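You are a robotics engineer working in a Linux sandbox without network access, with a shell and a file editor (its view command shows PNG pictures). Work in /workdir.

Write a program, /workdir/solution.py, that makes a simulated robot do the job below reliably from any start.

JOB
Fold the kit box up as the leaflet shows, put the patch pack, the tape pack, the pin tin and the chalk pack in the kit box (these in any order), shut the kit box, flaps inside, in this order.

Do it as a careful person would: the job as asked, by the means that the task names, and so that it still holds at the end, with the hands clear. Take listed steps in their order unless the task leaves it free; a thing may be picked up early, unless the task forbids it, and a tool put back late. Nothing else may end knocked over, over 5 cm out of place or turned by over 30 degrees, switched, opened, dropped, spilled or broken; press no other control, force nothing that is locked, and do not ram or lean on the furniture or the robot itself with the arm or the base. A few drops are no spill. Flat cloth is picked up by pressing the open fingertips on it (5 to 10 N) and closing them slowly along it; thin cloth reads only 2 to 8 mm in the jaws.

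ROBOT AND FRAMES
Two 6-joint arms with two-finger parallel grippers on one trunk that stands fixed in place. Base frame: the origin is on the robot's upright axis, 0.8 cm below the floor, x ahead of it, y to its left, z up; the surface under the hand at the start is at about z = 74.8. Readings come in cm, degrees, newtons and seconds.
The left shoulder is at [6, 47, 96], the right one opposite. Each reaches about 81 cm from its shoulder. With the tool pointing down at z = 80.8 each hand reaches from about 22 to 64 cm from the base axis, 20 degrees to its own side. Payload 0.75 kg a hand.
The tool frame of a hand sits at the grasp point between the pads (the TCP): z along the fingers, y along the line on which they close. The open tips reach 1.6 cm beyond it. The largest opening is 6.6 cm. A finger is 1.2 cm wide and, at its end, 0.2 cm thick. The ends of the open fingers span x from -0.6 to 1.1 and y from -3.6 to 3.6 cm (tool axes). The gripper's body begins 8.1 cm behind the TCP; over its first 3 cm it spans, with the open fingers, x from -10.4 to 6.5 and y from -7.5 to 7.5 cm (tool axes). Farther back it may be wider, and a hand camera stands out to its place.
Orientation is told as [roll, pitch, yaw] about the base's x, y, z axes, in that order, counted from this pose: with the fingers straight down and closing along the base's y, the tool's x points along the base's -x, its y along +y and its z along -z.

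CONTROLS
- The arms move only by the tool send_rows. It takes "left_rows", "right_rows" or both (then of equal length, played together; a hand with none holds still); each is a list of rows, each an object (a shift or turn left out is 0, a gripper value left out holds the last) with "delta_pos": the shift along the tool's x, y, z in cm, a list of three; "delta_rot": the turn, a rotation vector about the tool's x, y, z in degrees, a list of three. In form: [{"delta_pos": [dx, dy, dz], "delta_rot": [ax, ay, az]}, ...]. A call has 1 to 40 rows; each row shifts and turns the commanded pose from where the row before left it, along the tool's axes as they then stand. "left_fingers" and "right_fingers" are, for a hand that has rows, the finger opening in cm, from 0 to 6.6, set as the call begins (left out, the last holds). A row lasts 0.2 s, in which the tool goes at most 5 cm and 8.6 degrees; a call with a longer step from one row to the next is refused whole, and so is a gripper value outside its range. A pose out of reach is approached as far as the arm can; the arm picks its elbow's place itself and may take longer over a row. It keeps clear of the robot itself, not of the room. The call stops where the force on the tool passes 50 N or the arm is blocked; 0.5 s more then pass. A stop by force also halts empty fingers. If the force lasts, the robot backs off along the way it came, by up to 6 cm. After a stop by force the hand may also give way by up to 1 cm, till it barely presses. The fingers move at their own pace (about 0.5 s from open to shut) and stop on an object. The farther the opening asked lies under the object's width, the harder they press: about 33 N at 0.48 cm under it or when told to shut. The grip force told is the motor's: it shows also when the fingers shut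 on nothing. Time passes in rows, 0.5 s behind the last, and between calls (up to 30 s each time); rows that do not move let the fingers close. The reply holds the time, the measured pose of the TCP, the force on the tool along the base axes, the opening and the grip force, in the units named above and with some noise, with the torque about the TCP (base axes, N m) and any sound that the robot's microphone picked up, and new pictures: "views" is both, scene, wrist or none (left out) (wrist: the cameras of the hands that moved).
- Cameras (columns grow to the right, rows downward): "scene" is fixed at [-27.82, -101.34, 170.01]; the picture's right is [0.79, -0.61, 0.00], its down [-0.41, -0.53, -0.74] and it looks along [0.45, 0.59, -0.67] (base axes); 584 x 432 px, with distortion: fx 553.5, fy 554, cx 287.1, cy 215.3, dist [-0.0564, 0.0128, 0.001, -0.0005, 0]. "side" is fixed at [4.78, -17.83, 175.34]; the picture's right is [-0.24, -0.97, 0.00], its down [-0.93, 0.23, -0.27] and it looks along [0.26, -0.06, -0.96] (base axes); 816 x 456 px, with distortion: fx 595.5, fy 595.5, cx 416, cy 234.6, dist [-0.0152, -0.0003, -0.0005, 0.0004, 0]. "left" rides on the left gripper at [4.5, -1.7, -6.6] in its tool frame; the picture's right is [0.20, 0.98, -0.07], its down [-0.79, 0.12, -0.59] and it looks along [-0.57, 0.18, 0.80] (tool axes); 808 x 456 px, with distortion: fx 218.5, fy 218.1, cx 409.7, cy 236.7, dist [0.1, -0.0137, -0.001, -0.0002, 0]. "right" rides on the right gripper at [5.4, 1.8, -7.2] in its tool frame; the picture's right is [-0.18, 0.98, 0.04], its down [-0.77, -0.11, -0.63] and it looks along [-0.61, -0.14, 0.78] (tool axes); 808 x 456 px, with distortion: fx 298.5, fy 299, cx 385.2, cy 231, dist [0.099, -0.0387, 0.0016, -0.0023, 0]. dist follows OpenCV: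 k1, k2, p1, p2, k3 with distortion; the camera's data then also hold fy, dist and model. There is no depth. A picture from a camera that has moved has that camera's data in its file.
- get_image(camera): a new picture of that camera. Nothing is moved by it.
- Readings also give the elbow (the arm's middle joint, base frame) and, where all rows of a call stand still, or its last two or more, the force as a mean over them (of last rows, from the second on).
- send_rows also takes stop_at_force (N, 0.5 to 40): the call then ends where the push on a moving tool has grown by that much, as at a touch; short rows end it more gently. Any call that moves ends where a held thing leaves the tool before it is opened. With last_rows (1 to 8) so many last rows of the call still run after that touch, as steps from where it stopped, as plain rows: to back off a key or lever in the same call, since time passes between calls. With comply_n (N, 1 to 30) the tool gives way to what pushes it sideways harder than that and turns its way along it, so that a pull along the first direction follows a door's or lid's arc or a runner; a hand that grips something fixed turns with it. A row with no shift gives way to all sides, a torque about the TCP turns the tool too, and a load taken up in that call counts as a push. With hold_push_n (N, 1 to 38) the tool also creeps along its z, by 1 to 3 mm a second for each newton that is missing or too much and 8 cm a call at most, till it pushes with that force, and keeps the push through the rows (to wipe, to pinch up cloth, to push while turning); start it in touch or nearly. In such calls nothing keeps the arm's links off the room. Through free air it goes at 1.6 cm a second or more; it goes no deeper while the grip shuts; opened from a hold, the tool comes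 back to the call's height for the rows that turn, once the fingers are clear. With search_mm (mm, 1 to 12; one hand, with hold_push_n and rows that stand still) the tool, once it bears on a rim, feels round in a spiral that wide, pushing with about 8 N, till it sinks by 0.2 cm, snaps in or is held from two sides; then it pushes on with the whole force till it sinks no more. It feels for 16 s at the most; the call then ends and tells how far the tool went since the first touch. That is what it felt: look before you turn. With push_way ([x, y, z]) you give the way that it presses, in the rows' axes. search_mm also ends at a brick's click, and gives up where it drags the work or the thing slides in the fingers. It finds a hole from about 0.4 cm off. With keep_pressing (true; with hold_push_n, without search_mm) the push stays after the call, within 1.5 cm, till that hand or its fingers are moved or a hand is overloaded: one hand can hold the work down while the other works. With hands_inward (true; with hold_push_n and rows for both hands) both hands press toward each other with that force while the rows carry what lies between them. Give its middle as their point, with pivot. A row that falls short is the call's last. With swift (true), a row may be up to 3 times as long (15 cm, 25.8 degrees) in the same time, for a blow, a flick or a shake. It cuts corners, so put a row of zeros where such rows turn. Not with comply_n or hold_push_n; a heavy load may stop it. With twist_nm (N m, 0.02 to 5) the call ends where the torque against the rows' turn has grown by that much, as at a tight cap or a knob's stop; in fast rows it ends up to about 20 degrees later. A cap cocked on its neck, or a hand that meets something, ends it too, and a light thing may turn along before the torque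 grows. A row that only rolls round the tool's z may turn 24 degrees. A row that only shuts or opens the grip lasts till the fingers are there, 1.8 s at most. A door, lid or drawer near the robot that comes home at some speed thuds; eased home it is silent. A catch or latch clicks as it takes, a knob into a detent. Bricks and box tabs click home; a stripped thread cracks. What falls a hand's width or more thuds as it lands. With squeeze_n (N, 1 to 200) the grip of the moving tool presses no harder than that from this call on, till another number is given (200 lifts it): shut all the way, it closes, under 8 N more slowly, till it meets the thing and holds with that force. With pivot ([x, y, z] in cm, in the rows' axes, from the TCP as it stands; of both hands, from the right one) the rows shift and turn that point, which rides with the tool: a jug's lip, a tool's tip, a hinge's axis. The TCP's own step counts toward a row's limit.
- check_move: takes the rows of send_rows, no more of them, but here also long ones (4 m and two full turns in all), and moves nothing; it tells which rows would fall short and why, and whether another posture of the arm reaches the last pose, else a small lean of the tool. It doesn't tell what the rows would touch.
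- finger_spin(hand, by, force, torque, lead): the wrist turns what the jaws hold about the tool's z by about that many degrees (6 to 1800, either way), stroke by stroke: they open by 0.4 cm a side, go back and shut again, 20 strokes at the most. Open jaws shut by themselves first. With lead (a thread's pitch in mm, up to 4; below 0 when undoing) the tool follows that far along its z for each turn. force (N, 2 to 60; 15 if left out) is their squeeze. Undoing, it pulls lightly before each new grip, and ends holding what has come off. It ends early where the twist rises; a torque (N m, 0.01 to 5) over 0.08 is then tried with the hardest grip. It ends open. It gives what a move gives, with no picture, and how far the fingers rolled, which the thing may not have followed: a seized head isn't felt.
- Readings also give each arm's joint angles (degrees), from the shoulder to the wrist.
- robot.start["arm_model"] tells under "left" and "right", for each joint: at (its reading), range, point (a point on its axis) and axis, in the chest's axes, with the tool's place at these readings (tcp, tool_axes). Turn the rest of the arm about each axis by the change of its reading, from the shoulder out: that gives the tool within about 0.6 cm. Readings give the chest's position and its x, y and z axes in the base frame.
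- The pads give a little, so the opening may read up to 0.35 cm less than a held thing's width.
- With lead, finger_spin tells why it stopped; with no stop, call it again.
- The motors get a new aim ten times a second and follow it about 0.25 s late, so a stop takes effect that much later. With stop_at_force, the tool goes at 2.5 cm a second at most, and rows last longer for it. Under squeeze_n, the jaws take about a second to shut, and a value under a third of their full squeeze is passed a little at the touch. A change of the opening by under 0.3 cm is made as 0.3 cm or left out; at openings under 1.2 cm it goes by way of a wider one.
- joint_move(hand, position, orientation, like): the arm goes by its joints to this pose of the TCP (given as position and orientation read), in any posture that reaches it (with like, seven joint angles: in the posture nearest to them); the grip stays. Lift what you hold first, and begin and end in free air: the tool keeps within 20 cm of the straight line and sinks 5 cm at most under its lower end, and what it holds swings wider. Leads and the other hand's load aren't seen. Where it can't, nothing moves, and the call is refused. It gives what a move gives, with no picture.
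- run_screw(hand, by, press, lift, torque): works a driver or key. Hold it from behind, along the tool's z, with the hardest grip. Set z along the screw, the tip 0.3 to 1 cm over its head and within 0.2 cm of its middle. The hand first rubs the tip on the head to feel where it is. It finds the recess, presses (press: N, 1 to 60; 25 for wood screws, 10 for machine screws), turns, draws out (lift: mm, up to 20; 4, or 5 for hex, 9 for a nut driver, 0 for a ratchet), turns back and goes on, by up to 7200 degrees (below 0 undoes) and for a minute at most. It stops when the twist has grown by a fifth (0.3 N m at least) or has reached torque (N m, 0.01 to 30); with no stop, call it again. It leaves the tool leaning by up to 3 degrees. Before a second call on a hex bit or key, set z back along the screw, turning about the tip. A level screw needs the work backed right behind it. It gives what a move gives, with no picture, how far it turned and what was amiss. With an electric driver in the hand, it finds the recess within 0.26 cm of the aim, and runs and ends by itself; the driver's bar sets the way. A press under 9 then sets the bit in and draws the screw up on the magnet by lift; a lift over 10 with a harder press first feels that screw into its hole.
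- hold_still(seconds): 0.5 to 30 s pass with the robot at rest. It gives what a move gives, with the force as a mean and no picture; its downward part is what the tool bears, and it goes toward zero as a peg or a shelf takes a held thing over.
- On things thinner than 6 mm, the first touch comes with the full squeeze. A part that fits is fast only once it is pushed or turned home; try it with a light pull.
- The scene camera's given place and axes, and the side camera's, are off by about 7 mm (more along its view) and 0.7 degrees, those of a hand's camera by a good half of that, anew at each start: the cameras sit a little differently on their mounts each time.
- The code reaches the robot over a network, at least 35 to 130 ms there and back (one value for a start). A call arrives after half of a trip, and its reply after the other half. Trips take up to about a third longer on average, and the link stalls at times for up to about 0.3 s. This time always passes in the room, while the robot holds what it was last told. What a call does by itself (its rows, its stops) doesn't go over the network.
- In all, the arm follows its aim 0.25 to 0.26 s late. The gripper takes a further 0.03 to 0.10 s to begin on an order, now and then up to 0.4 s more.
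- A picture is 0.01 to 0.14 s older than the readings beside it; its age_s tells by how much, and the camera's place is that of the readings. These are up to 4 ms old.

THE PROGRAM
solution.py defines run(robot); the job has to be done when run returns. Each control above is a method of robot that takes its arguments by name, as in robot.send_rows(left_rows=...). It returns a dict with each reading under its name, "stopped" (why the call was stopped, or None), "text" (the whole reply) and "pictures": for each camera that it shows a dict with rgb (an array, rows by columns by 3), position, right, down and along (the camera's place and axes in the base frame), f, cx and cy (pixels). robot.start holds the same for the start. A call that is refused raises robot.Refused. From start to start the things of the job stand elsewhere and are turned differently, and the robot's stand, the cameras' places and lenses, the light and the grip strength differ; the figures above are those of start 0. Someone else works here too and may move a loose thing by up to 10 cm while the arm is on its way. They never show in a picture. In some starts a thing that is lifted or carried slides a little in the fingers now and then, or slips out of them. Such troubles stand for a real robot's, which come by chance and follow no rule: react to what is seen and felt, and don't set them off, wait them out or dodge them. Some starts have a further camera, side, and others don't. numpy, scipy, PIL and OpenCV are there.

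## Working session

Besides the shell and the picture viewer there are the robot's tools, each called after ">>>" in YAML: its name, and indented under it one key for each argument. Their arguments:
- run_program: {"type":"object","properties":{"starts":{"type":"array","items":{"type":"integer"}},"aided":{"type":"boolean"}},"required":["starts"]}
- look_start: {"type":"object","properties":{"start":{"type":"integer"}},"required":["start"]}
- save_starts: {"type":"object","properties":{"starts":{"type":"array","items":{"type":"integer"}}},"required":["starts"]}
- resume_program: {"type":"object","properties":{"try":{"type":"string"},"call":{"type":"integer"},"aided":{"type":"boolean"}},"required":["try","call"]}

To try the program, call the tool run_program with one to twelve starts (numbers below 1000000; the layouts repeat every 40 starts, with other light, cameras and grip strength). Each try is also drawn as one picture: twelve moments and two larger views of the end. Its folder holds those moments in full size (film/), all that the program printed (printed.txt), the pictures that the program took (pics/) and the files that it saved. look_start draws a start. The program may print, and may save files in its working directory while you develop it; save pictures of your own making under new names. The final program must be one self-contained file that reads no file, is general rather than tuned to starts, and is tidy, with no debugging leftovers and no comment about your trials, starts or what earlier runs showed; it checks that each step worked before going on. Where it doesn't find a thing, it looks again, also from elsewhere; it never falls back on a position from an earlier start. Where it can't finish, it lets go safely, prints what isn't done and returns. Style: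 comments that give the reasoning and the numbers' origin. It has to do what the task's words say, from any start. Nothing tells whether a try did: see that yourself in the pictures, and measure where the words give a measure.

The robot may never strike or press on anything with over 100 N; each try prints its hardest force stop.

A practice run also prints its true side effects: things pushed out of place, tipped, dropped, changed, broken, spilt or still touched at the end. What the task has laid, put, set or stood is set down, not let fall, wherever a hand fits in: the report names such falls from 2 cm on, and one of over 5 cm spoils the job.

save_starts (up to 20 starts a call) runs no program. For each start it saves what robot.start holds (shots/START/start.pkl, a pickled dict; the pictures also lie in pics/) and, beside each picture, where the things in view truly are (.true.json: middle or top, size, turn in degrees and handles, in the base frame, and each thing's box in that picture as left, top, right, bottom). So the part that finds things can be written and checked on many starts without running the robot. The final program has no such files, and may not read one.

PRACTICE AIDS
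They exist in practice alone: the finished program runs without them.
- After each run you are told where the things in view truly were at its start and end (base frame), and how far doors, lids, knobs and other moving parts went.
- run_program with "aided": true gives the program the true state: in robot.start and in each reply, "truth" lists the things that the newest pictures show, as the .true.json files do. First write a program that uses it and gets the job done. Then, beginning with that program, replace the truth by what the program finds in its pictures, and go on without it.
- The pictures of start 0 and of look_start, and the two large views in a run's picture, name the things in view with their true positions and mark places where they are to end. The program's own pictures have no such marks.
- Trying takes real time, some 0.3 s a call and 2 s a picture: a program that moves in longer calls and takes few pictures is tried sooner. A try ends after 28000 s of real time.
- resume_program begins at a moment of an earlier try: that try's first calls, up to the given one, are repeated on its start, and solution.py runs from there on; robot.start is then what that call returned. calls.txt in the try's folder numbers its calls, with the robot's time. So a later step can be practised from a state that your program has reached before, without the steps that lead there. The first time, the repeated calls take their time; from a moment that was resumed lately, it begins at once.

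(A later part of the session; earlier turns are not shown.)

>>> run_program:
  starts: [105,43,48,91,113,80,57,70]
  aided: true

```text
start 105: the program ran to its end; ended at 1613 s after 1168 calls; force stops 0; side effects: none; picture: runs/050_start105/film.png
truly, at the start (base frame, cm): kit box middle [34.7, -14.5, 75.0], turned 137.0 degrees; patch pack middle [46.3, 10.3, 75.9], turned 153.0 degrees; kit box inside top [34.6, -14.7, 75.2], turned 137.0 degrees; tape pack middle [55.6, 6.2, 75.8], turned 79.0 degrees; pin tin middle [37.0, 9.5, 75.9], turned -46.0 degrees; chalk pack middle [36.9, 28.3, 75.8], turned -27.0 degrees; kit box right side middle [26.4, -6.8, 75.0], turned to -0.0 degrees (shut 90.0, open 0.0); kit box right back ear middle [19.1, -14.7, 75.0], turned to 0.0 degrees (shut 90.0, open 0.0); kit box right front ear middle [33.7, 1.0, 75.0], turned to -0.0 degrees (shut 90.0, open 0.0); kit box back wall middle [27.3, -22.5, 75.0], turned to -0.0 degrees (shut 90.0, open 0.0); kit box front wall middle [42.0, -6.6, 75.0], turned to -0.0 degrees (shut 90.0, open 0.0); kit box wall top middle [44.1, -4.4, 75.0], turned to -0.0 degrees (shut 90.0, open 0.0); kit box inner wall middle [46.1, -2.3, 75.0], turned to -0.0 degrees (shut 90.0, open 0.0); kit box left side middle [43.0, -22.2, 75.0], turned to -0.0 degrees (shut 90.0, open 0.0); kit box right lid wing middle [12.6, -23.3, 75.0], turned to 0.0 degrees (shut 90.0, open 0.0); kit box lid middle [20.3, -30.0, 75.0], turned to -0.0 degrees (shut 90.0, open 0.0)
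truly, at the end (base frame, cm): kit box middle [36.7, 2.1, 75.0], turned -178.0 degrees; patch pack middle [36.6, 59.5, 75.9], turned 0.0 degrees; kit box inside top [36.7, 1.9, 75.2], turned -178.0 degrees; tape pack middle [55.6, 6.2, 75.8], turned 79.0 degrees; pin tin middle [38.7, 37.6, 75.9], turned -91.0 degrees; chalk pack middle [36.9, 28.3, 75.8], turned -27.0 degrees; rod collar middle [40.3, 44.8, 75.4], turned 31.0 degrees; reel rod middle [48.7, 45.2, 81.7], turned 87.0 degrees; kit box lid flap middle [38.0, -28.8, 75.0], turned to 0.0 degrees (shut 90.0, open 0.0); kit box right lid wing middle [27.3, -19.8, 75.0], turned to 0.6 degrees (shut 90.0, open 0.0); kit box wall top middle [36.2, 13.5, 79.6], turned to 34.5 degrees (shut 90.0, open 0.0); kit box inner wall middle [36.3, 11.0, 80.6], turned to 77.4 degrees (shut 90.0, open 0.0); side wall middle [55.2, 35.3, 81.1], turned -101.0 degrees; side wall middle [54.0, 29.2, 81.1], turned -101.0 degrees; kit box lid middle [37.6, -19.0, 75.0], turned to -0.0 degrees (shut 90.0, open 0.0); kit box right front ear middle [30.2, 9.8, 78.0], turned to 87.9 degrees (shut 90.0, open 0.0)
truly, parts that move: kit box right side turns from 90 (shut) to 0 (open) degrees: -0 at the start, -0 to 138.6 on the way, 82.4 at the end; kit box right back ear turns from 90 (shut) to 0 (open) degrees: 0 at the start, -8.2 to 155.2 on the way, 91.8 at the end; kit box right front ear turns from 90 (shut) to 0 (open) degrees: -0 at the start, -8.2 to 160.9 on the way, 87.9 at the end; kit box back wall turns from 90 (shut) to 0 (open) degrees: -0 at the start, -0.1 to 0.2 on the way, -0 at the end; kit box front wall turns from 90 (shut) to 0 (open) degrees: -0 at the start, -0.1 to 90.5 on the way, 52.2 at the end; kit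 box wall top turns from 90 (shut) to 0 (open) degrees: -0 at the start, -5.1 to 61.7 on the way, 34.5 at the end; kit box inner wall turns from 90 (shut) to 0 (open) degrees: -0 at the start, -0 to 129.7 on the way, 77.4 at the end; kit box left side turns from 90 (shut) to 0 (open) degrees: -0 at the start, -0 to 141 on the way, 83.9 at the end
Stopped: locking the front wall did not succeed. Not done: locking the front wall; seating the front wall; folding up the near win
sim 1613 real 1602

start 43: the program ran to its end; ended at 1725 s after 1261 calls; force stops 0; side effects: none; picture: runs/050_start43/film.png
truly, at the start (base frame, cm): kit box middle [39.1, -20.7, 73.8], turned -166.0 degrees; patch pack middle [42.5, 11.8, 74.7], turned 136.0 degrees; kit box inside top [39.2, -20.9, 74.0], turned -166.0 degrees; tape pack middle [41.3, 24.5, 74.5], turned -87.0 degrees; pin tin middle [64.2, 9.2, 74.7], turned -92.0 degrees; chalk pack middle [32.9, 10.2, 74.6], turned 158.0 degrees; side wall middle [50.5, 34.4, 79.5], turned -99.0 degrees; kit box right side middle [28.2, -23.5, 73.8], turned to -0.0 degrees (shut 90.0, open 0.0); kit box front wall middle [36.5, -10.2, 73.8], turned to -0.0 degrees (shut 90.0, open 0.0); kit box back wall middle [41.8, -31.2, 73.8], turned to -0.0 degrees (shut 90.0, open 0.0); kit box wall top middle [35.7, -7.3, 73.8], turned to -0.0 degrees (shut 90.0, open 0.0); kit box right front ear middle [25.5, -13.0, 73.8], turned to -0.0 degrees (shut 90.0, open 0.0); kit box left side middle [50.1, -17.9, 73.8], turned to -0.0 degrees (shut 90.0, open 0.0); kit box right back ear middle [30.8, -33.9, 73.8], turned to 0.0 degrees (shut 90.0, open 0.0); kit box inner wall middle [35.0, -4.4, 73.8], turned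 to -0.0 degrees (shut 90.0, open 0.0); side wall middle [51.4, 40.0, 79.5], turned -99.0 degrees
truly, at the end (base frame, cm): kit box middle [39.7, -1.6, 73.8], turned -173.0 degrees; patch pack middle [51.9, 21.3, 74.7], turned 90.0 degrees; kit box inside top [39.7, -1.8, 74.0], turned -173.0 degrees; tape pack middle [41.3, 24.5, 74.5], turned -87.0 degrees; pin tin middle [64.2, 9.2, 74.7], turned -92.0 degrees; chalk pack middle [31.6, 21.5, 74.6], turned -89.0 degrees; rod collar middle [34.3, 42.3, 74.2], turned 27.0 degrees; side wall middle [50.5, 34.4, 79.5], turned -99.0 degrees; reel rod middle [50.3, 49.0, 81.1], turned 89.0 degrees; kit box right lid wing middle [32.2, -24.2, 73.8], turned to 0.0 degrees (shut 90.0, open 0.0); side wall middle [51.4, 40.0, 79.5], turned -99.0 degrees; kit box lid flap middle [43.6, -32.4, 73.8], turned to 0.0 degrees (shut 90.0, open 0.0); rod collar middle [35.7, 56.1, 74.2], turned 110.0 degrees; slotted block middle [50.9, 37.2, 74.8], turned -99.0 degrees; kit box lid middle [42.3, -22.6, 73.8], turned to -0.0 degrees (shut 90.0, open 0.0); kit box wall top middle [38.3, 9.7, 78.4], turned to 35.5 degrees (shut 90.0, open 0.0)
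truly, parts that move: kit box right side turns from 90 (shut) to 0 (open) degrees: -0 at the start, -0 to 140 on the way, 83.2 at the end; kit box front wall turns from 90 (shut) to 0 (open) degrees: -0 at the start, -0.1 to 90.5 on the way, 52.2 at the end; kit box back wall turns from 90 (shut) to 0 (open) degrees: -0 at the start, -0 to 0.1 on the way, 0 at the end; kit box wall top turns from 90 (shut) to 0 (open) degrees: -0 at the start, -8.7 to 64.2 on the way, 35.5 at the end; kit box right front ear turns from 90 (shut) to 0 (open) degrees: -0 at the start, -11.1 to 161.6 on the way, 87.6 at the end; kit box left side turns from 90 (shut) to 0 (open) degrees: -0 at the start, -0 to 142.2 on the way, 84.6 at the end; kit box right back ear turns from 90 (shut) to 0 (open) degrees: 0 at the start, -11 to 158.4 on the way, 93.6 at the end; kit box inner wall turns from 90 (shut) to 0 (open) degrees: -0 at the start, -0 to 130.7 on the way, 77 at the end
Stopped: locking the front wall did not succeed. Not done: locking the front wall; seating the front wall; folding up the near win
sim 1724 real 1718

start 48: the program ran to its end; ended at 1120 s after 741 calls; force stops 1, the hardest at 50 N; side effects: none; picture: runs/050_start48/film.png
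truly, at the start (base frame, cm): kit box middle [31.3, -16.1, 73.9], turned 158.0 degrees; patch pack middle [26.4, 16.4, 74.7], turned -178.0 degrees; kit box inside top [31.2, -16.2, 74.0], turned 158.0 degrees; tape pack middle [55.7, -0.7, 74.7], turned -162.0 degrees; pin tin middle [40.0, 12.7, 74.8], turned -135.0 degrees; chalk pack middle [56.6, 11.6, 74.6], turned -81.0 degrees; kit box front wall middle [35.4, -6.1, 73.9], turned to -0.0 degrees (shut 90.0, open 0.0); kit box wall top middle [36.5, -3.3, 73.9], turned to -0.0 degrees (shut 90.0, open 0.0); kit box left side middle [41.8, -20.4, 73.9], turned to -0.0 degrees (shut 90.0, open 0.0); kit box right side middle [20.8, -11.8, 73.9], turned to -0.0 degrees (shut 90.0, open 0.0); kit box left front ear middle [45.8, -10.4, 73.9], turned to -0.0 degrees (shut 90.0, open 0.0); kit box inner wall middle [37.7, -0.6, 73.9], turned to -0.0 degrees (shut 90.0, open 0.0); kit box right front ear middle [24.9, -1.8, 73.9], turned to -0.0 degrees (shut 90.0, open 0.0); kit box back wall middle [27.2, -26.1, 73.9], turned to -0.0 degrees (shut 90.0, open 0.0); kit box left back ear middle [37.6, -30.3, 73.9], turned to 0.0 degrees (shut 90.0, open 0.0); kit box right back ear middle [16.7, -21.7, 73.9], turned to 0.0 degrees (shut 90.0, open 0.0)
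truly, at the end (base frame, cm): kit box middle [37.1, -3.8, 73.9], turned -166.0 degrees; patch pack middle [26.4, 16.4, 74.7], turned -178.0 degrees; kit box inside top [37.1, -3.9, 74.0], turned -166.0 degrees; tape pack middle [55.7, -0.7, 74.7], turned -162.0 degrees; pin tin middle [35.8, 21.3, 74.8], turned 105.0 degrees; chalk pack middle [56.6, 11.6, 74.6], turned -81.0 degrees; reel rod middle [44.2, 44.7, 80.6], turned 83.0 degrees; rod collar middle [22.3, 37.0, 74.2], turned 84.0 degrees; rod block middle [39.8, 45.3, 75.1], turned -97.0 degrees; side wall middle [48.7, 33.4, 79.8], turned -88.0 degrees; kit box right lid wing middle [32.2, -27.0, 73.9], turned to 0.1 degrees (shut 90.0, open 0.0); side wall middle [49.0, 27.5, 79.8], turned -88.0 degrees; kit box lid flap middle [44.4, -33.9, 73.9], turned to 0.0 degrees (shut 90.0, open 0.0); slotted block middle [48.9, 30.4, 74.9], turned -88.0 degrees; kit box lid middle [42.1, -24.3, 73.9], turned to -0.0 degrees (shut 90.0, open 0.0); dispenser base middle [41.3, 60.1, 74.9], turned -92.0 degrees
truly, parts that move: kit box front wall turns from 90 (shut) to 0 (open) degrees: -0 at the start, -0.3 to 0.3 on the way, -0 at the end; kit box wall top turns from 90 (shut) to 0 (open) degrees: -0 at the start, -0.1 to 14.9 on the way, 0.1 at the end; kit box left side turns from 90 (shut) to 0 (open) degrees: -0 at the start, -0 to 140.1 on the way, 39.2 at the end; kit box right side turns from 90 (shut) to 0 (open) degrees: -0 at the start, -0 to 141.2 on the way, 69.1 at the end; kit box left front ear turns from 90 (shut) to 0 (open) degrees: -0 at the start, -11.4 to 0.5 on the way, -1.5 at the end; kit box inner wall turns from 90 (shut) to 0 (open) degrees: -0 at the start, -0 to 136.2 on the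 way, 74.5 at the end; kit box right front ear turns from 90 (shut) to 0 (open) degrees: -0 at the start, -13.7 to 0.7 on the way, 0.7 at the end; kit box back wall turns from 90 (shut) to 0 (open) degrees: -0 at the start, -0.5 to 0.7 on the way, 0 at the end
Stopped: turning in the far front ear did not succeed. Not done: turning in the far front ear; turning in the near front ear; lift
sim 1120 real 955

start 91: the program ran to its end; ended at 2486 s after 1767 calls; force stops 0; side effects: none; picture: runs/050_start91/film.png
truly, at the start (base frame, cm): kit box middle [38.6, -27.0, 73.2], turned -171.0 degrees; patch pack middle [41.4, 3.2, 74.0], turned 110.0 degrees; kit box inside top [38.6, -27.2, 73.3], turned -171.0 degrees; tape pack middle [56.9, 1.1, 73.9], turned -42.0 degrees; pin tin middle [33.9, 17.5, 74.1], turned -14.0 degrees; chalk pack middle [31.4, -0.7, 73.9], turned -146.0 degrees; side wall middle [50.5, 21.9, 78.7], turned -123.0 degrees; kit box inner wall middle [36.1, -10.4, 73.2], turned to -0.0 degrees (shut 90.0, open 0.0); kit box wall top middle [36.5, -13.3, 73.2], turned to -0.0 degrees (shut 90.0, open 0.0); kit box back wall middle [40.2, -37.7, 73.2], turned to -0.0 degrees (shut 90.0, open 0.0); side wall middle [53.5, 26.6, 78.7], turned -123.0 degrees; slotted block middle [52.0, 24.2, 74.1], turned -123.0 degrees; kit box left side middle [49.8, -25.3, 73.2], turned to -0.0 degrees (shut 90.0, open 0.0); kit box left back ear middle [51.3, -35.9, 73.2], turned to 0.0 degrees (shut 90.0, open 0.0); kit box front wall middle [37.0, -16.3, 73.2], turned to -0.0 degrees (shut 90.0, open 0.0); kit box right side middle [27.4, -28.7, 73.2], turned to -0.0 degrees (shut 90.0, open 0.0)
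truly, at the end (base frame, cm): kit box middle [38.5, -2.9, 73.2], turned 144.0 degrees; patch pack middle [34.8, -4.2, 74.3], turned -38.0 degrees; kit box inside top [38.4, -3.0, 73.3], turned 144.0 degrees; tape pack middle [37.9, 0.3, 74.2], turned 144.0 degrees; pin tin middle [43.2, -4.2, 74.4], turned 128.0 degrees; chalk pack middle [38.7, -8.5, 74.2], turned -38.0 degrees; kit box lid flap middle [28.8, -16.0, 93.8], turned to 11.9 degrees (shut 90.0, open 0.0); rod collar middle [35.6, 39.5, 73.5], turned 122.0 degrees; kit box left lid wing middle [38.5, -18.2, 85.1], turned to 64.5 degrees (shut 90.0, open 0.0); kit box lid middle [30.2, -14.2, 84.3], turned to 29.6 degrees (shut 90.0, open 0.0); reel rod middle [50.3, 41.4, 80.3], turned 102.0 degrees; rod collar middle [37.4, 51.5, 73.5], turned 127.0 degrees; side wall middle [50.5, 21.9, 78.7], turned -123.0 degrees; kit box right lid wing middle [23.8, -7.4, 85.1], turned to 63.3 degrees (shut 90.0, open 0.0); side wall middle [53.5, 26.6, 78.7], turned -123.0 degrees; rod block middle [54.9, 42.4, 74.5], turned -78.0 degrees
truly, parts that move: kit box inner wall turns from 90 (shut) to 0 (open) degrees: -0 at the start, -0.1 to 131.6 on the way, 104.3 at the end; kit box wall top turns from 90 (shut) to 0 (open) degrees: -0 at the start, -6.3 to 80.2 on the way, 74.6 at the end; kit box back wall turns from 90 (shut) to 0 (open) degrees: -0 at the start, -0.5 to 90.6 on the way, 44.7 at the end; kit box left side turns from 90 (shut) to 0 (open) degrees: -0 at the start, -0 to 142 on the way, 88.5 at the end; kit box left back ear turns from 90 (shut) to 0 (open) degrees: 0 at the start, -16.2 to 161.3 on the way, 96.2 at the end; kit box front wall turns from 90 (shut) to 0 (open) degrees: -0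 at the start, -0.1 to 90.5 on the way, 89.7 at the end; kit box right side turns from 90 (shut) to 0 (open) degrees: -0 at the start, -0 to 140.3 on the way, 88.5 at the end; kit box right back ear turns from 90 (shut) to 0 (open) degrees: 0 at the start, -11.6 to 159 on the way, 94.8 at the end
Stopped: bringing the lid's wings inside did not succeed. Not done: bringing the lid's wings inside; shutting the lid.
sim 2485 real 2284

start 113: the program ran to its end; ended at 2150 s after 1340 calls; force stops 0; side effects: none; picture: runs/050_start113/film.png
truly, at the start (base frame, cm): kit box middle [31.3, -19.2, 73.4], turned 162.0 degrees; patch pack middle [47.5, 17.1, 74.3], turned 26.0 degrees; kit box inside top [31.2, -19.3, 73.6], turned 162.0 degrees; tape pack middle [49.4, 6.8, 74.2], turned -124.0 degrees; pin tin middle [28.1, 11.1, 74.3], turned 2.0 degrees; chalk pack middle [40.9, 24.3, 74.2], turned 130.0 degrees; kit box front wall middle [34.7, -8.9, 73.4], turned to -0.0 degrees (shut 90.0, open 0.0); kit box wall top middle [35.6, -6.0, 73.4], turned to -0.0 degrees (shut 90.0, open 0.0); kit box inner wall middle [36.5, -3.2, 73.4], turned to -0.0 degrees (shut 90.0, open 0.0); kit box right front ear middle [23.9, -5.4, 73.4], turned to -0.0 degrees (shut 90.0, open 0.0); kit box right side middle [20.5, -15.6, 73.4], turned to -0.0 degrees (shut 90.0, open 0.0); kit box left front ear middle [45.4, -12.5, 73.4], turned to -0.0 degrees (shut 90.0, open 0.0); kit box left side middle [42.0, -22.7, 73.4], turned to -0.0 degrees (shut 90.0, open 0.0); kit box back wall middle [27.9, -29.4, 73.4], turned to -0.0 degrees (shut 90.0, open 0.0); kit box right back ear middle [17.2, -25.8, 73.4], turned to 0.0 degrees (shut 90.0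, open 0.0); kit box left back ear middle [38.6, -32.9, 73.4], turned to 0.0 degrees (shut 90.0, open 0.0)
truly, at the end (base frame, cm): kit box middle [38.5, 1.5, 73.4], turned 178.0 degrees; patch pack middle [34.1, 32.9, 74.3], turned -1.0 degrees; kit box inside top [38.5, 1.4, 73.6], turned 178.0 degrees; tape pack middle [58.3, 12.8, 74.2], turned -30.0 degrees; pin tin middle [30.2, 23.0, 74.3], turned -141.0 degrees; chalk pack middle [40.9, 24.3, 74.2], turned 130.0 degrees; rod collar middle [37.5, 45.1, 73.8], turned 43.0 degrees; reel rod middle [47.1, 48.1, 80.1], turned 80.0 degrees; rod collar middle [37.2, 51.7, 73.8], turned 48.0 degrees; kit box lid flap middle [37.2, -29.4, 73.4], turned to 0.0 degrees (shut 90.0, open 0.0); side wall middle [52.4, 30.2, 79.2], turned -131.0 degrees; kit box wall top middle [38.9, 12.8, 78.1], turned to 33.5 degrees (shut 90.0, open 0.0); kit box right lid wing middle [27.3, -19.5, 73.4], turned to 0.0 degrees (shut 90.0, open 0.0); reel rod middle [55.7, 46.5, 80.1], turned 80.0 degrees; kit box inner wall middle [38.8, 10.3, 79.2], turned to 75.9 degrees (shut 90.0, open 0.0); side wall middle [56.2, 34.6, 79.2], turned -131.0 degrees
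truly, parts that move: kit box front wall turns from 90 (shut) to 0 (open) degrees: -0 at the start, -0.3 to 93.7 on the way, 54.3 at the end; kit box wall top turns from 90 (shut) to 0 (open) degrees: -0 at the start, -8.6 to 61.8 on the way, 33.5 at the end; kit box inner wall turns from 90 (shut) to 0 (open) degrees: -0 at the start, -0 to 132.6 on the way, 75.9 at the end; kit box right front ear turns from 90 (shut) to 0 (open) degrees: -0 at the start, -10.4 to 163.7 on the way, 87 at the end; kit box right side turns from 90 (shut) to 0 (open) degrees: -0 at the start, -0 to 139.6 on the way, 79.6 at the end; kit box left front ear turns from 90 (shut) to 0 (open) degrees: -0 at the start, -10 to 158.7 on the way, 88.5 at the end; kit box left side turns from 90 (shut) to 0 (open) degrees: -0 at the start, -0 to 139.5 on the way, 83 at the end; kit box back wall turns from 90 (shut) to 0 (open) degrees: -0 at the start, -0.3 to 0.2 on the way, 0 at the end
Stopped: locking the front wall did not succeed. Not done: locking the front wall; seating the front wall; folding up the near win
sim 2149 real 2139

start 80: the program ran to its end; ended at 2543 s after 1805 calls; force stops 0; side effects: none; picture: runs/050_start80/film.png
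truly, at the start (base frame, cm): kit box middle [36.8, -32.0, 74.9], turned 157.0 degrees; patch pack middle [53.9, -11.6, 75.8], turned 46.0 degrees; kit box inside top [36.7, -32.1, 75.1], turned 157.0 degrees; tape pack middle [49.6, -1.1, 75.7], turned 91.0 degrees; pin tin middle [35.9, 6.1, 75.8], turned -159.0 degrees; chalk pack middle [33.0, -5.8, 75.7], turned -147.0 degrees; yellow ribbon reel middle [46.4, 68.8, 75.9], turned 111.0 degrees; rod collar middle [40.2, 41.7, 75.3], turned 114.0 degrees; dispenser base middle [57.5, 49.5, 75.9], turned -100.0 degrees; purple ribbon reel middle [61.9, 64.8, 75.9], turned 121.0 degrees; leaflet middle [62.1, -38.5, 88.1], turned -100.0 degrees; kit box left side middle [47.2, -36.3, 74.9], turned to -0.0 degrees (shut 90.0, open 0.0); kit box left back ear middle [43.0, -46.2, 74.9], turned to 0.0 degrees (shut 90.0, open 0.0); kit box back wall middle [32.6, -41.9, 74.9], turned to -0.0 degrees (shut 90.0, open 0.0); kit box left front ear middle [51.3, -26.4, 74.9], turned to -0.0 degrees (shut 90.0, open 0.0); kit box front wall middle [41.0, -22.0, 74.9], turned to -0.0 degrees (shut 90.0, open 0.0)
truly, at the end (base frame, cm): kit box middle [32.0, 0.7, 74.9], turned 150.0 degrees; patch pack middle [27.0, 1.2, 76.1], turned 63.0 degrees; kit box inside top [31.9, 0.5, 75.1], turned 150.0 degrees; tape pack middle [30.7, 4.6, 76.0], turned -30.0 degrees; pin tin middle [37.1, 0.6, 76.1], turned -10.0 degrees; chalk pack middle [33.3, -3.8, 76.0], turned 151.0 degrees; rod collar middle [40.2, 41.7, 75.3], turned 114.0 degrees; kit box lid flap middle [25.9, -9.8, 96.3], turned to 14.1 degrees (shut 90.0, open 0.0); reel rod middle [50.4, 30.8, 81.7], turned 99.0 degrees; kit box left lid wing middle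 [34.7, -12.8, 87.0], turned to 63.9 degrees (shut 90.0, open 0.0); rod collar middle [40.8, 26.0, 75.3], turned 130.0 degrees; kit box lid middle [26.0, -9.8, 86.5], turned to 38.5 degrees (shut 90.0, open 0.0); kit box right front ear middle [30.9, 10.3, 77.6], turned to 89.6 degrees (shut 90.0, open 0.0); kit box wall top middle [35.9, 7.5, 80.2], turned to 91.2 degrees (shut 90.0, open 0.0); rod block middle [54.8, 31.5, 76.2], turned -81.0 degrees; reel rod middle [59.2, 32.2, 81.7], turned 99.0 degrees
truly, parts that move: kit box left side turns from 90 (shut) to 0 (open) degrees: -0 at the start, -0 to 140.2 on the way, 89.3 at the end; kit box left back ear turns from 90 (shut) to 0 (open) degrees: 0 at the start, -11.5 to 158.2 on the way, 94.2 at the end; kit box back wall turns from 90 (shut) to 0 (open) degrees: -0 at the start, -0.7 to 90.6 on the way, 48.2 at the end; kit box left front ear turns from 90 (shut) to 0 (open) degrees: -0 at the start, -11.6 to 159.8 on the way, 89.6 at the end; kit box front wall turns from 90 (shut) to 0 (open) degrees: -0 at the start, -0.1 to 90.6 on the way, 89.5 at the end; kit box wall top turns from 90 (shut) to 0 (open) degrees: -0 at the start, -0 to 95.1 on the way, 91.2 at the end; kit box right side turns from 90 (shut) to 0 (open) degrees: -0 at the start, -0 to 141.8 on the way, 89.3 at the end; kit box inner wall turns from 90 (shut) to 0 (open) degrees: -0 at the start, -0 to 139 on the way, 88 at the end
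Stopped: bringing the lid's wings inside did not succeed. Not done: bringing the lid's wings inside; shutting the lid.
sim 2543 real 2200

start 57: the program ran to its end; ended at 1798 s after 1265 calls; force stops 1, the hardest at 50 N; side effects: none; picture: runs/050_start57/film.png
truly, at the start (base frame, cm): kit box middle [46.1, -11.0, 74.6], turned -170.0 degrees; patch pack middle [29.5, 30.6, 75.4], turned 13.0 degrees; kit box inside top [46.2, -11.1, 74.8], turned -170.0 degrees; tape pack middle [46.5, 15.2, 75.3], turned 87.0 degrees; pin tin middle [31.8, 9.7, 75.5], turned -103.0 degrees; chalk pack middle [41.4, 24.5, 75.5], turned 78.0 degrees; kit box right side middle [35.0, -13.0, 74.6], turned to -0.0 degrees (shut 90.0, open 0.0); kit box right front ear middle [33.1, -2.4, 74.6], turned to -0.0 degrees (shut 90.0, open 0.0); kit box right back ear middle [37.0, -23.6, 74.6], turned to 0.0 degrees (shut 90.0, open 0.0); kit box front wall middle [44.2, -0.3, 74.6], turned to -0.0 degrees (shut 90.0, open 0.0); side wall middle [51.3, 43.0, 80.4], turned -36.0 degrees; side wall middle [46.5, 46.4, 80.4], turned -36.0 degrees; kit box wall top middle [43.7, 2.6, 74.6], turned to -0.0 degrees (shut 90.0, open 0.0); kit box back wall middle [48.1, -21.6, 74.6], turned to -0.0 degrees (shut 90.0, open 0.0); kit box inner wall middle [43.1, 5.5, 74.6], turned to -0.0 degrees (shut 90.0, open 0.0); slotted block middle [48.9, 44.7, 75.7], turned -36.0 degrees
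truly, at the end (base frame, cm): kit box middle [39.8, 0.1, 74.6], turned -170.0 degrees; patch pack middle [29.5, 30.6, 75.4], turned 13.0 degrees; kit box inside top [39.8, -0.1, 74.8], turned -170.0 degrees; tape pack middle [33.5, 44.9, 75.3], turned 30.0 degrees; pin tin middle [51.6, 25.0, 75.5], turned -148.0 degrees; chalk pack middle [41.4, 24.5, 75.5], turned 78.0 degrees; side wall middle [46.5, 46.4, 80.4], turned -36.0 degrees; rod collar middle [27.5, 54.5, 75.0], turned 64.0 degrees; reel rod middle [38.0, 59.3, 81.2], turned 94.0 degrees; side wall middle [51.3, 43.0, 80.4], turned -36.0 degrees; kit box right lid wing middle [33.3, -22.8, 74.6], turned to 0.2 degrees (shut 90.0, open 0.0); kit box lid flap middle [45.0, -30.5, 74.6], turned to 0.2 degrees (shut 90.0, open 0.0); slotted block middle [48.9, 44.7, 75.7], turned -36.0 degrees; rod collar middle [23.5, 60.8, 75.0], turned 114.0 degrees; reel rod middle [46.6, 59.9, 81.2], turned 94.0 degrees; kit box wall top middle [37.9, 11.2, 79.3], turned to 34.1 degrees (shut 90.0, open 0.0)
truly, parts that move: kit box right side turns from 90 (shut) to 0 (open) degrees: -0 at the start, -0 to 140.7 on the way, 79.2 at the end; kit box right front ear turns from 90 (shut) to 0 (open) degrees: -0 at the start, -11.7 to 155.1 on the way, 87.1 at the end; kit box right back ear turns from 90 (shut) to 0 (open) degrees: 0 at the start, -11.7 to 157.9 on the way, 93.2 at the end; kit box front wall turns from 90 (shut) to 0 (open) degrees: -0 at the start, -0.1 to 92.8 on the way, 53.4 at the end; kit box wall top turns from 90 (shut) to 0 (open) degrees: -0 at the start, -7.1 to 61.7 on the way, 34.1 at the end; kit box back wall turns from 90 (shut) to 0 (open) degrees: -0 at the start, -1.3 to 0.1 on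 the way, 0 at the end; kit box inner wall turns from 90 (shut) to 0 (open) degrees: -0 at the start, -0.1 to 128.3 on the way, 75.4 at the end; kit box right lid wing turns from 90 (shut) to 0 (open) degrees: 0 at the start, 0 to 0.2 on the way, 0.2 at the end
Stopped: locking the front wall did not succeed. Not done: locking the front wall; seating the front wall; folding up the near win
sim 1797 real 1697

start 70: the program ran to its end; ended at 1225 s after 856 calls; force stops 0; side effects: none; picture: runs/050_start70/film.png
truly, at the start (base frame, cm): kit box middle [32.8, -16.3, 73.6], turned 171.0 degrees; patch pack middle [41.6, 6.4, 74.5], turned -40.0 degrees; kit box inside top [32.7, -16.5, 73.7], turned 171.0 degrees; tape pack middle [44.4, 16.3, 74.3], turned 135.0 degrees; pin tin middle [34.5, 9.9, 74.4], turned -39.0 degrees; chalk pack middle [53.2, 9.2, 74.3], turned -14.0 degrees; side wall middle [46.2, 31.7, 79.5], turned -70.0 degrees; kit box left side middle [44.0, -18.0, 73.6], turned to -0.0 degrees (shut 90.0, open 0.0); kit box back wall middle [31.1, -27.0, 73.6], turned to -0.0 degrees (shut 90.0, open 0.0); kit box left back ear middle [42.3, -28.6, 73.6], turned to 0.0 degrees (shut 90.0, open 0.0); side wall middle [44.1, 37.4, 79.5], turned -70.0 degrees; kit box front wall middle [34.4, -5.6, 73.6], turned to -0.0 degrees (shut 90.0, open 0.0); kit box left front ear middle [45.6, -7.4, 73.6], turned to -0.0 degrees (shut 90.0, open 0.0); kit box inner wall middle [35.3, 0.3, 73.6], turned to -0.0 degrees (shut 90.0, open 0.0); kit box right side middle [21.6, -14.6, 73.6], turned to -0.0 degrees (shut 90.0, open 0.0); slotted block middle [45.2, 34.6, 74.6], turned -70.0 degrees
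truly, at the end (base frame, cm): kit box middle [36.8, -3.7, 73.6], turned -165.0 degrees; patch pack middle [32.1, 22.7, 74.5], turned -91.0 degrees; kit box inside top [36.8, -3.9, 73.7], turned -165.0 degrees; tape pack middle [53.7, 20.2, 74.3], turned 90.0 degrees; pin tin middle [41.9, 18.5, 74.4], turned 80.0 degrees; chalk pack middle [56.3, 8.0, 74.3], turned -30.0 degrees; side wall middle [44.1, 37.4, 79.5], turned -70.0 degrees; rod collar middle [32.3, 42.4, 73.9], turned 29.0 degrees; side wall middle [46.2, 31.7, 79.5], turned -70.0 degrees; reel rod middle [45.3, 51.2, 79.8], turned 84.0 degrees; kit box right lid wing middle [32.6, -27.1, 73.6], turned to 0.0 degrees (shut 90.0, open 0.0); slotted block middle [45.2, 34.6, 74.6], turned -70.0 degrees; kit box lid flap middle [45.0, -33.6, 73.6], turned to 0.9 degrees (shut 90.0, open 0.0); rod collar middle [33.7, 57.7, 73.9], turned 82.0 degrees; reel rod middle [53.6, 50.4, 79.8], turned 84.0 degrees; kit box lid middle [42.4, -24.1, 73.6], turned to -0.0 degrees (shut 90.0, open 0.0)
truly, parts that move: kit box left side turns from 90 (shut) to 0 (open) degrees: -0 at the start, -0 to 140 on the way, 36.2 at the end; kit box back wall turns from 90 (shut) to 0 (open) degrees: -0 at the start, -0.1 to 0.2 on the way, -0 at the end; kit box left back ear turns from 90 (shut) to 0 (open) degrees: 0 at the start, -11.1 to 160.4 on the way, 95.6 at the end; kit box front wall turns from 90 (shut) to 0 (open) degrees: -0 at the start, -1.4 to 0.3 on the way, -0 at the end; kit box left front ear turns from 90 (shut) to 0 (open) degrees: -0 at the start, -11.1 to -0 on the way, -1.5 at the end; kit box inner wall turns from 90 (shut) to 0 (open) degrees: -0 at the start, -0.1 to 133.8 on the way, 76.2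 at the end; kit box right side turns from 90 (shut) to 0 (open) degrees: -0 at the start, -0 to 139.9 on the way, 68.2 at the end; kit box wall top turns from 90 (shut) to 0 (open) degrees: -0 at the start, -0 to 14.8 on the way, 0.8 at the end
Stopped: turning in the far front ear did not succeed. Not done: turning in the far front ear; turning in the near front ear; lift
sim 1225 real 1047
```

```bash
cd /workdir && cat > dev/lg.sh <<'EOF'
# sh dev/lg.sh RUN "from" "to"  -> compact log section
awk "/^$3/{if(p)exit} /^$2/{p=1} p" /workdir/runs/$1/log.txt | sed 's/^ *//; s/  */ /g; s/\[ /[/g; s/ \]/]/g; s/-0\.\([] ]\)/0\1/g; s/\.\([] ]\)/\1/g; s/\([^0-9]\)0\./\1./g' | cut -c1-170
EOF
sh dev/lg.sh 050_start105 locking zzz | sed -n '16,48p' | grep -v "^w.*[0-9] $"; for s in 43 113 57 91 80; do echo == $s; sh dev/lg.sh 050_start$s locking "folding up the near wing" | grep -v "^[mw] " | cut -c1-75 | tr '\n' ';' | sed 's/look[^d]*d\[[^]]*\]//g' | cut -c1-420; echo; done
```

```text
w l [1.1 6.9 4] e[1.1 .1 .8] F[0 4 9] w4.86/22 nfe=110
m l [1 7 3.7] e[1 -.1 1.2] F[0 2 12] w4.86/22 
w l [1 7 3.7] e[1 -.1 1.2] F[0 2 12] w4.86/23 nfe=107
m l [1.1 6.9 3.7] e[1.1 -.4 2.2] F[-2 5 27] w4.83/22 
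w l [1.1 7 3.6] e[1.1 -.3 2.1] F[-1 4 25] w4.83/22 nfe=104
m l [1 7 3.6] e[1 -.7 2.1] F[3 -3 13] w4.83/23 ri=3 ffe=97 nfe=99
w l [1 7.1 3.6] e[1 -.6 2.1] F[3 -2 12] w4.80/21 ffe=93 nfe=94
w l [1 7.1 3.6] e[1 -.6 2.1] F[2 -2 12] w4.80/22 nfe=91
m l [1 7.2 3.6] e[1 -.8 2.1] F[5 -6 10] w4.80/22 ffe=88 nfe=89
m l [1 7.2 3.6] e[1 -.8 2.1] F[2 -3 9] w4.83/22 
m l [1 7.2 3.6] e[1 -.8 2.1] F[2 -2 17] w4.83/22 
m l [1 7.3 3.7] e[1 -.7 2.2] F[4 -3 25] w4.83/22 
m l [.1 7.8 1.6] e[.1 -.2 .1] F[2 -4 15] w4.45/18 
m l [-.5 8.5 .1] e[-.5 .5 -1.4] F[0 -2 14] w4.19/12 fr=64
m l [-.5 8.5 .1] e[0 0 0] F[0 1 10] w4.19/12 
m l [-.5 8.5 .1] e[0 0 0] F[0 0 10] w4.19/12 
== 43
locking the front wall;[1354]  fr=39 ri=0 in=75 fs=84 ns=83 ff;[1449]  fr=52 ri=34 in=77 fs=84 ns=83 ;[1536]  fr=52 ri=35 in=77 fs=84 ns=83;[1625]  fr=52 ri=35 in=77 fs=84 ns=83 ff;[1714]  fr=52 ri=35 in=77 fs=84 ns=83;Stopped: locking the front wall did not succeed Not done: locking the front;sim 1724 real 1718;

== 113
locking the front wall;[1373]  fr=37 ri=0 in=78 fs=83 ns=75 ;[1538]  fr=53 ri=33 in=76 fs=83 ns=79 ;[1733]  fr=54 ri=33 in=76 fs=83 ns=79 f;[1930]  fr=54 ri=33 in=75 fs=83 ns=79 ffe=;[2139]  fr=54 ri=33 in=75 fs=83 ns=79 ;Stopped: locking the front wall did not succeed Not done: locking the front;sim 2149 real 2139;

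== 57
locking the front wall;the move was stopped in row 3 (left hand): the held thing left the tool; th;[1333]  fr=38 ri=1 in=75 fs=83 ns=77 ffe;[1452]  fr=52 ri=33 in=75 fs=83 ns=78 f;[1565]  fr=53 ri=33 in=75 fs=83 ns=78 f;[1677]  fr=53 ri=33 in=75 fs=83 ns=78 f;[1788]  fr=53 ri=34 in=75 fs=83 ns=79 ffe;Stopped: locking the front wall did not succeed Not done: locking the front;sim 1797 real 1697;

== 91
locking the front wall;the move was stopped in row 3 (left hand): the held thing left the tool; th;[1228]  fr=38 ri=1 in=75 fs=84 ns=83 ;[1331] heard: click, click;[1353]  fr=89 ri=78 in=100 fs=88 ns=88 ff;seating the front wall;sunk .001;sunk .007;sunk .019;sunk .029;sunk .03;sunk .03;[1403]  | ;

== 80
locking the front wall;[1299] heard: click, click;[1320]  fr=89 ri=78 in=100 fs=88 ns=88 ;seating the front wall;sunk .012;sunk .053;sunk .053;sunk .158;sunk .264;[1368]  | ;
```

```bash
cd /workdir && sh dev/lg.sh 050_start105 locking zzz | grep -v "^m r" | grep -v "^w.*/[0-9]* $" > /tmp/l.txt; sed -n '1,11p' /tmp/l.txt; echo ...; awk '/look/{n++} n==1' /tmp/l.txt | sed -n '1,32p' | cut -c1-90
```

```text
locking the front wall
m l [.2 13.2 9.4] e[.2 -.1 .1] F[-1 2 0] w6.59/0 
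m l [.3 6.4 6.4] e[.3 .4 -.3] F[-4 5 3] w6.59/0 fr=82
m l [1.3 8.3 5] e[1.3 1.4 -.4] F[1 8 4] w5.06/12 fr=52 ri=-4 in=107
m l [1.2 7.7 4.7] e[1.2 1 0] F[-1 7 5] w4.80/22 fr=58 in=116
m l [1.2 7.3 4.6] e[1.2 .6 .4] F[-2 7 8] w4.77/21 fr=64 ffe=100 ns=85 nfe=105
m l [1.2 7.1 4.3] e[1.2 .4 .6] F[-1 3 7] w4.74/20 fr=66 in=120 fs=91 ffe=104 ns=91 nfe=109
m l [1.1 6.9 4] e[1.1 .1 .9] F[0 4 8] w4.86/23 fr=69 ri=0 in=116 nfe=113
w l [1.1 6.9 4] e[1.1 .1 .8] F[0 4 9] w4.86/22 nfe=110
m l [1 7 3.7] e[1 -.1 1.2] F[0 2 12] w4.86/22 
w l [1 7 3.7] e[1 -.1 1.2] F[0 2 12] w4.86/23 nfe=107
...
[1253] look .71 [38.2 .1 1.1] d[.2 .1 .2] fr=38 ri=1 in=76 fs=83 ns=82 ffe=88 nfe=88 | 
m l [.1 12.5 10.3] e[.1 0 0] F[-2 2 1] w6.59/0 
m l [.3 6.4 6.4] e[.3 .5 -.2] F[-4 5 1] w6.59/0 fr=82
m l [.3 7.1 5.4] e[.3 .2 0] F[0 1 2] w4.61/0 in=80 ffe=92 nfe=92
m l [.2 6.9 4.7] e[.2 .2 .1] F[-3 4 3] w4.22/0 in=96
m l [.3 6.7 4.4] e[.3 .1 .2] F[-2 3 4] w3.94/0 fr=87 in=103
m l [.1 6.8 3.7] e[.1 .1 0] F[2 -1 4] w3.68/1 in=116 ffe=89 ns=85 nfe=89
m l [0 6.7 3.2] e[0 -.1 0] F[-2 3 4] w3.39/1 ri=6 in=124
m l [0 6.9 2.7] e[0 -.2 .2] F[-4 4 5] w2.88/1 fr=90 ri=12 in=129
m l [-.1 7.1 1.5] e[-.1 -.2 0] F[0 0 2] w2.43/1 ri=29 fs=88 ns=88
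m l [-.1 7.6 1.4] e[-.1 -.1 -.1] F[5 -7 -3] w1.70/2 ri=41 in=125
m l [0 8 1.4] e[0 0 -.1] F[5 -7 -1] w.86/9 ri=59 in=120
m l [0 8 1.4] e[0 0 -.1] F[2 -4 0] w.86/9 
m l [0 8.1 1.4] e[0 .1 -.1] F[1 -4 8] w.86/9 
m l [-.1 8.1 .9] e[-.1 .1 -.6] F[3 -5 17] w.83/22 
m l [-.1 8.1 .9] e[-.1 .1 -.6] F[2 -1 26] w.83/23 
w l [-.1 8.1 .9] e[-.1 .1 -.6] F[1 -2 25] w.83/22 ri=61
m l [-.5 8.3 .1] e[-.5 .3 -1.4] F[2 -3 27] w.90/13 
m l [-.5 8.3 .1] e[0 0 0] F[1 -1 10] w.90/12 
m l [-.5 8.5 .1] e[0 .1 -.1] F[1 0 8] w2.94/0 ri=52 in=116
m l [-.8 8.3 8.8] e[-.3 -.1 -.2] F[1 -1 -4] w2.98/0 fr=52 ri=34 in=77 fs=84 ns=82
```

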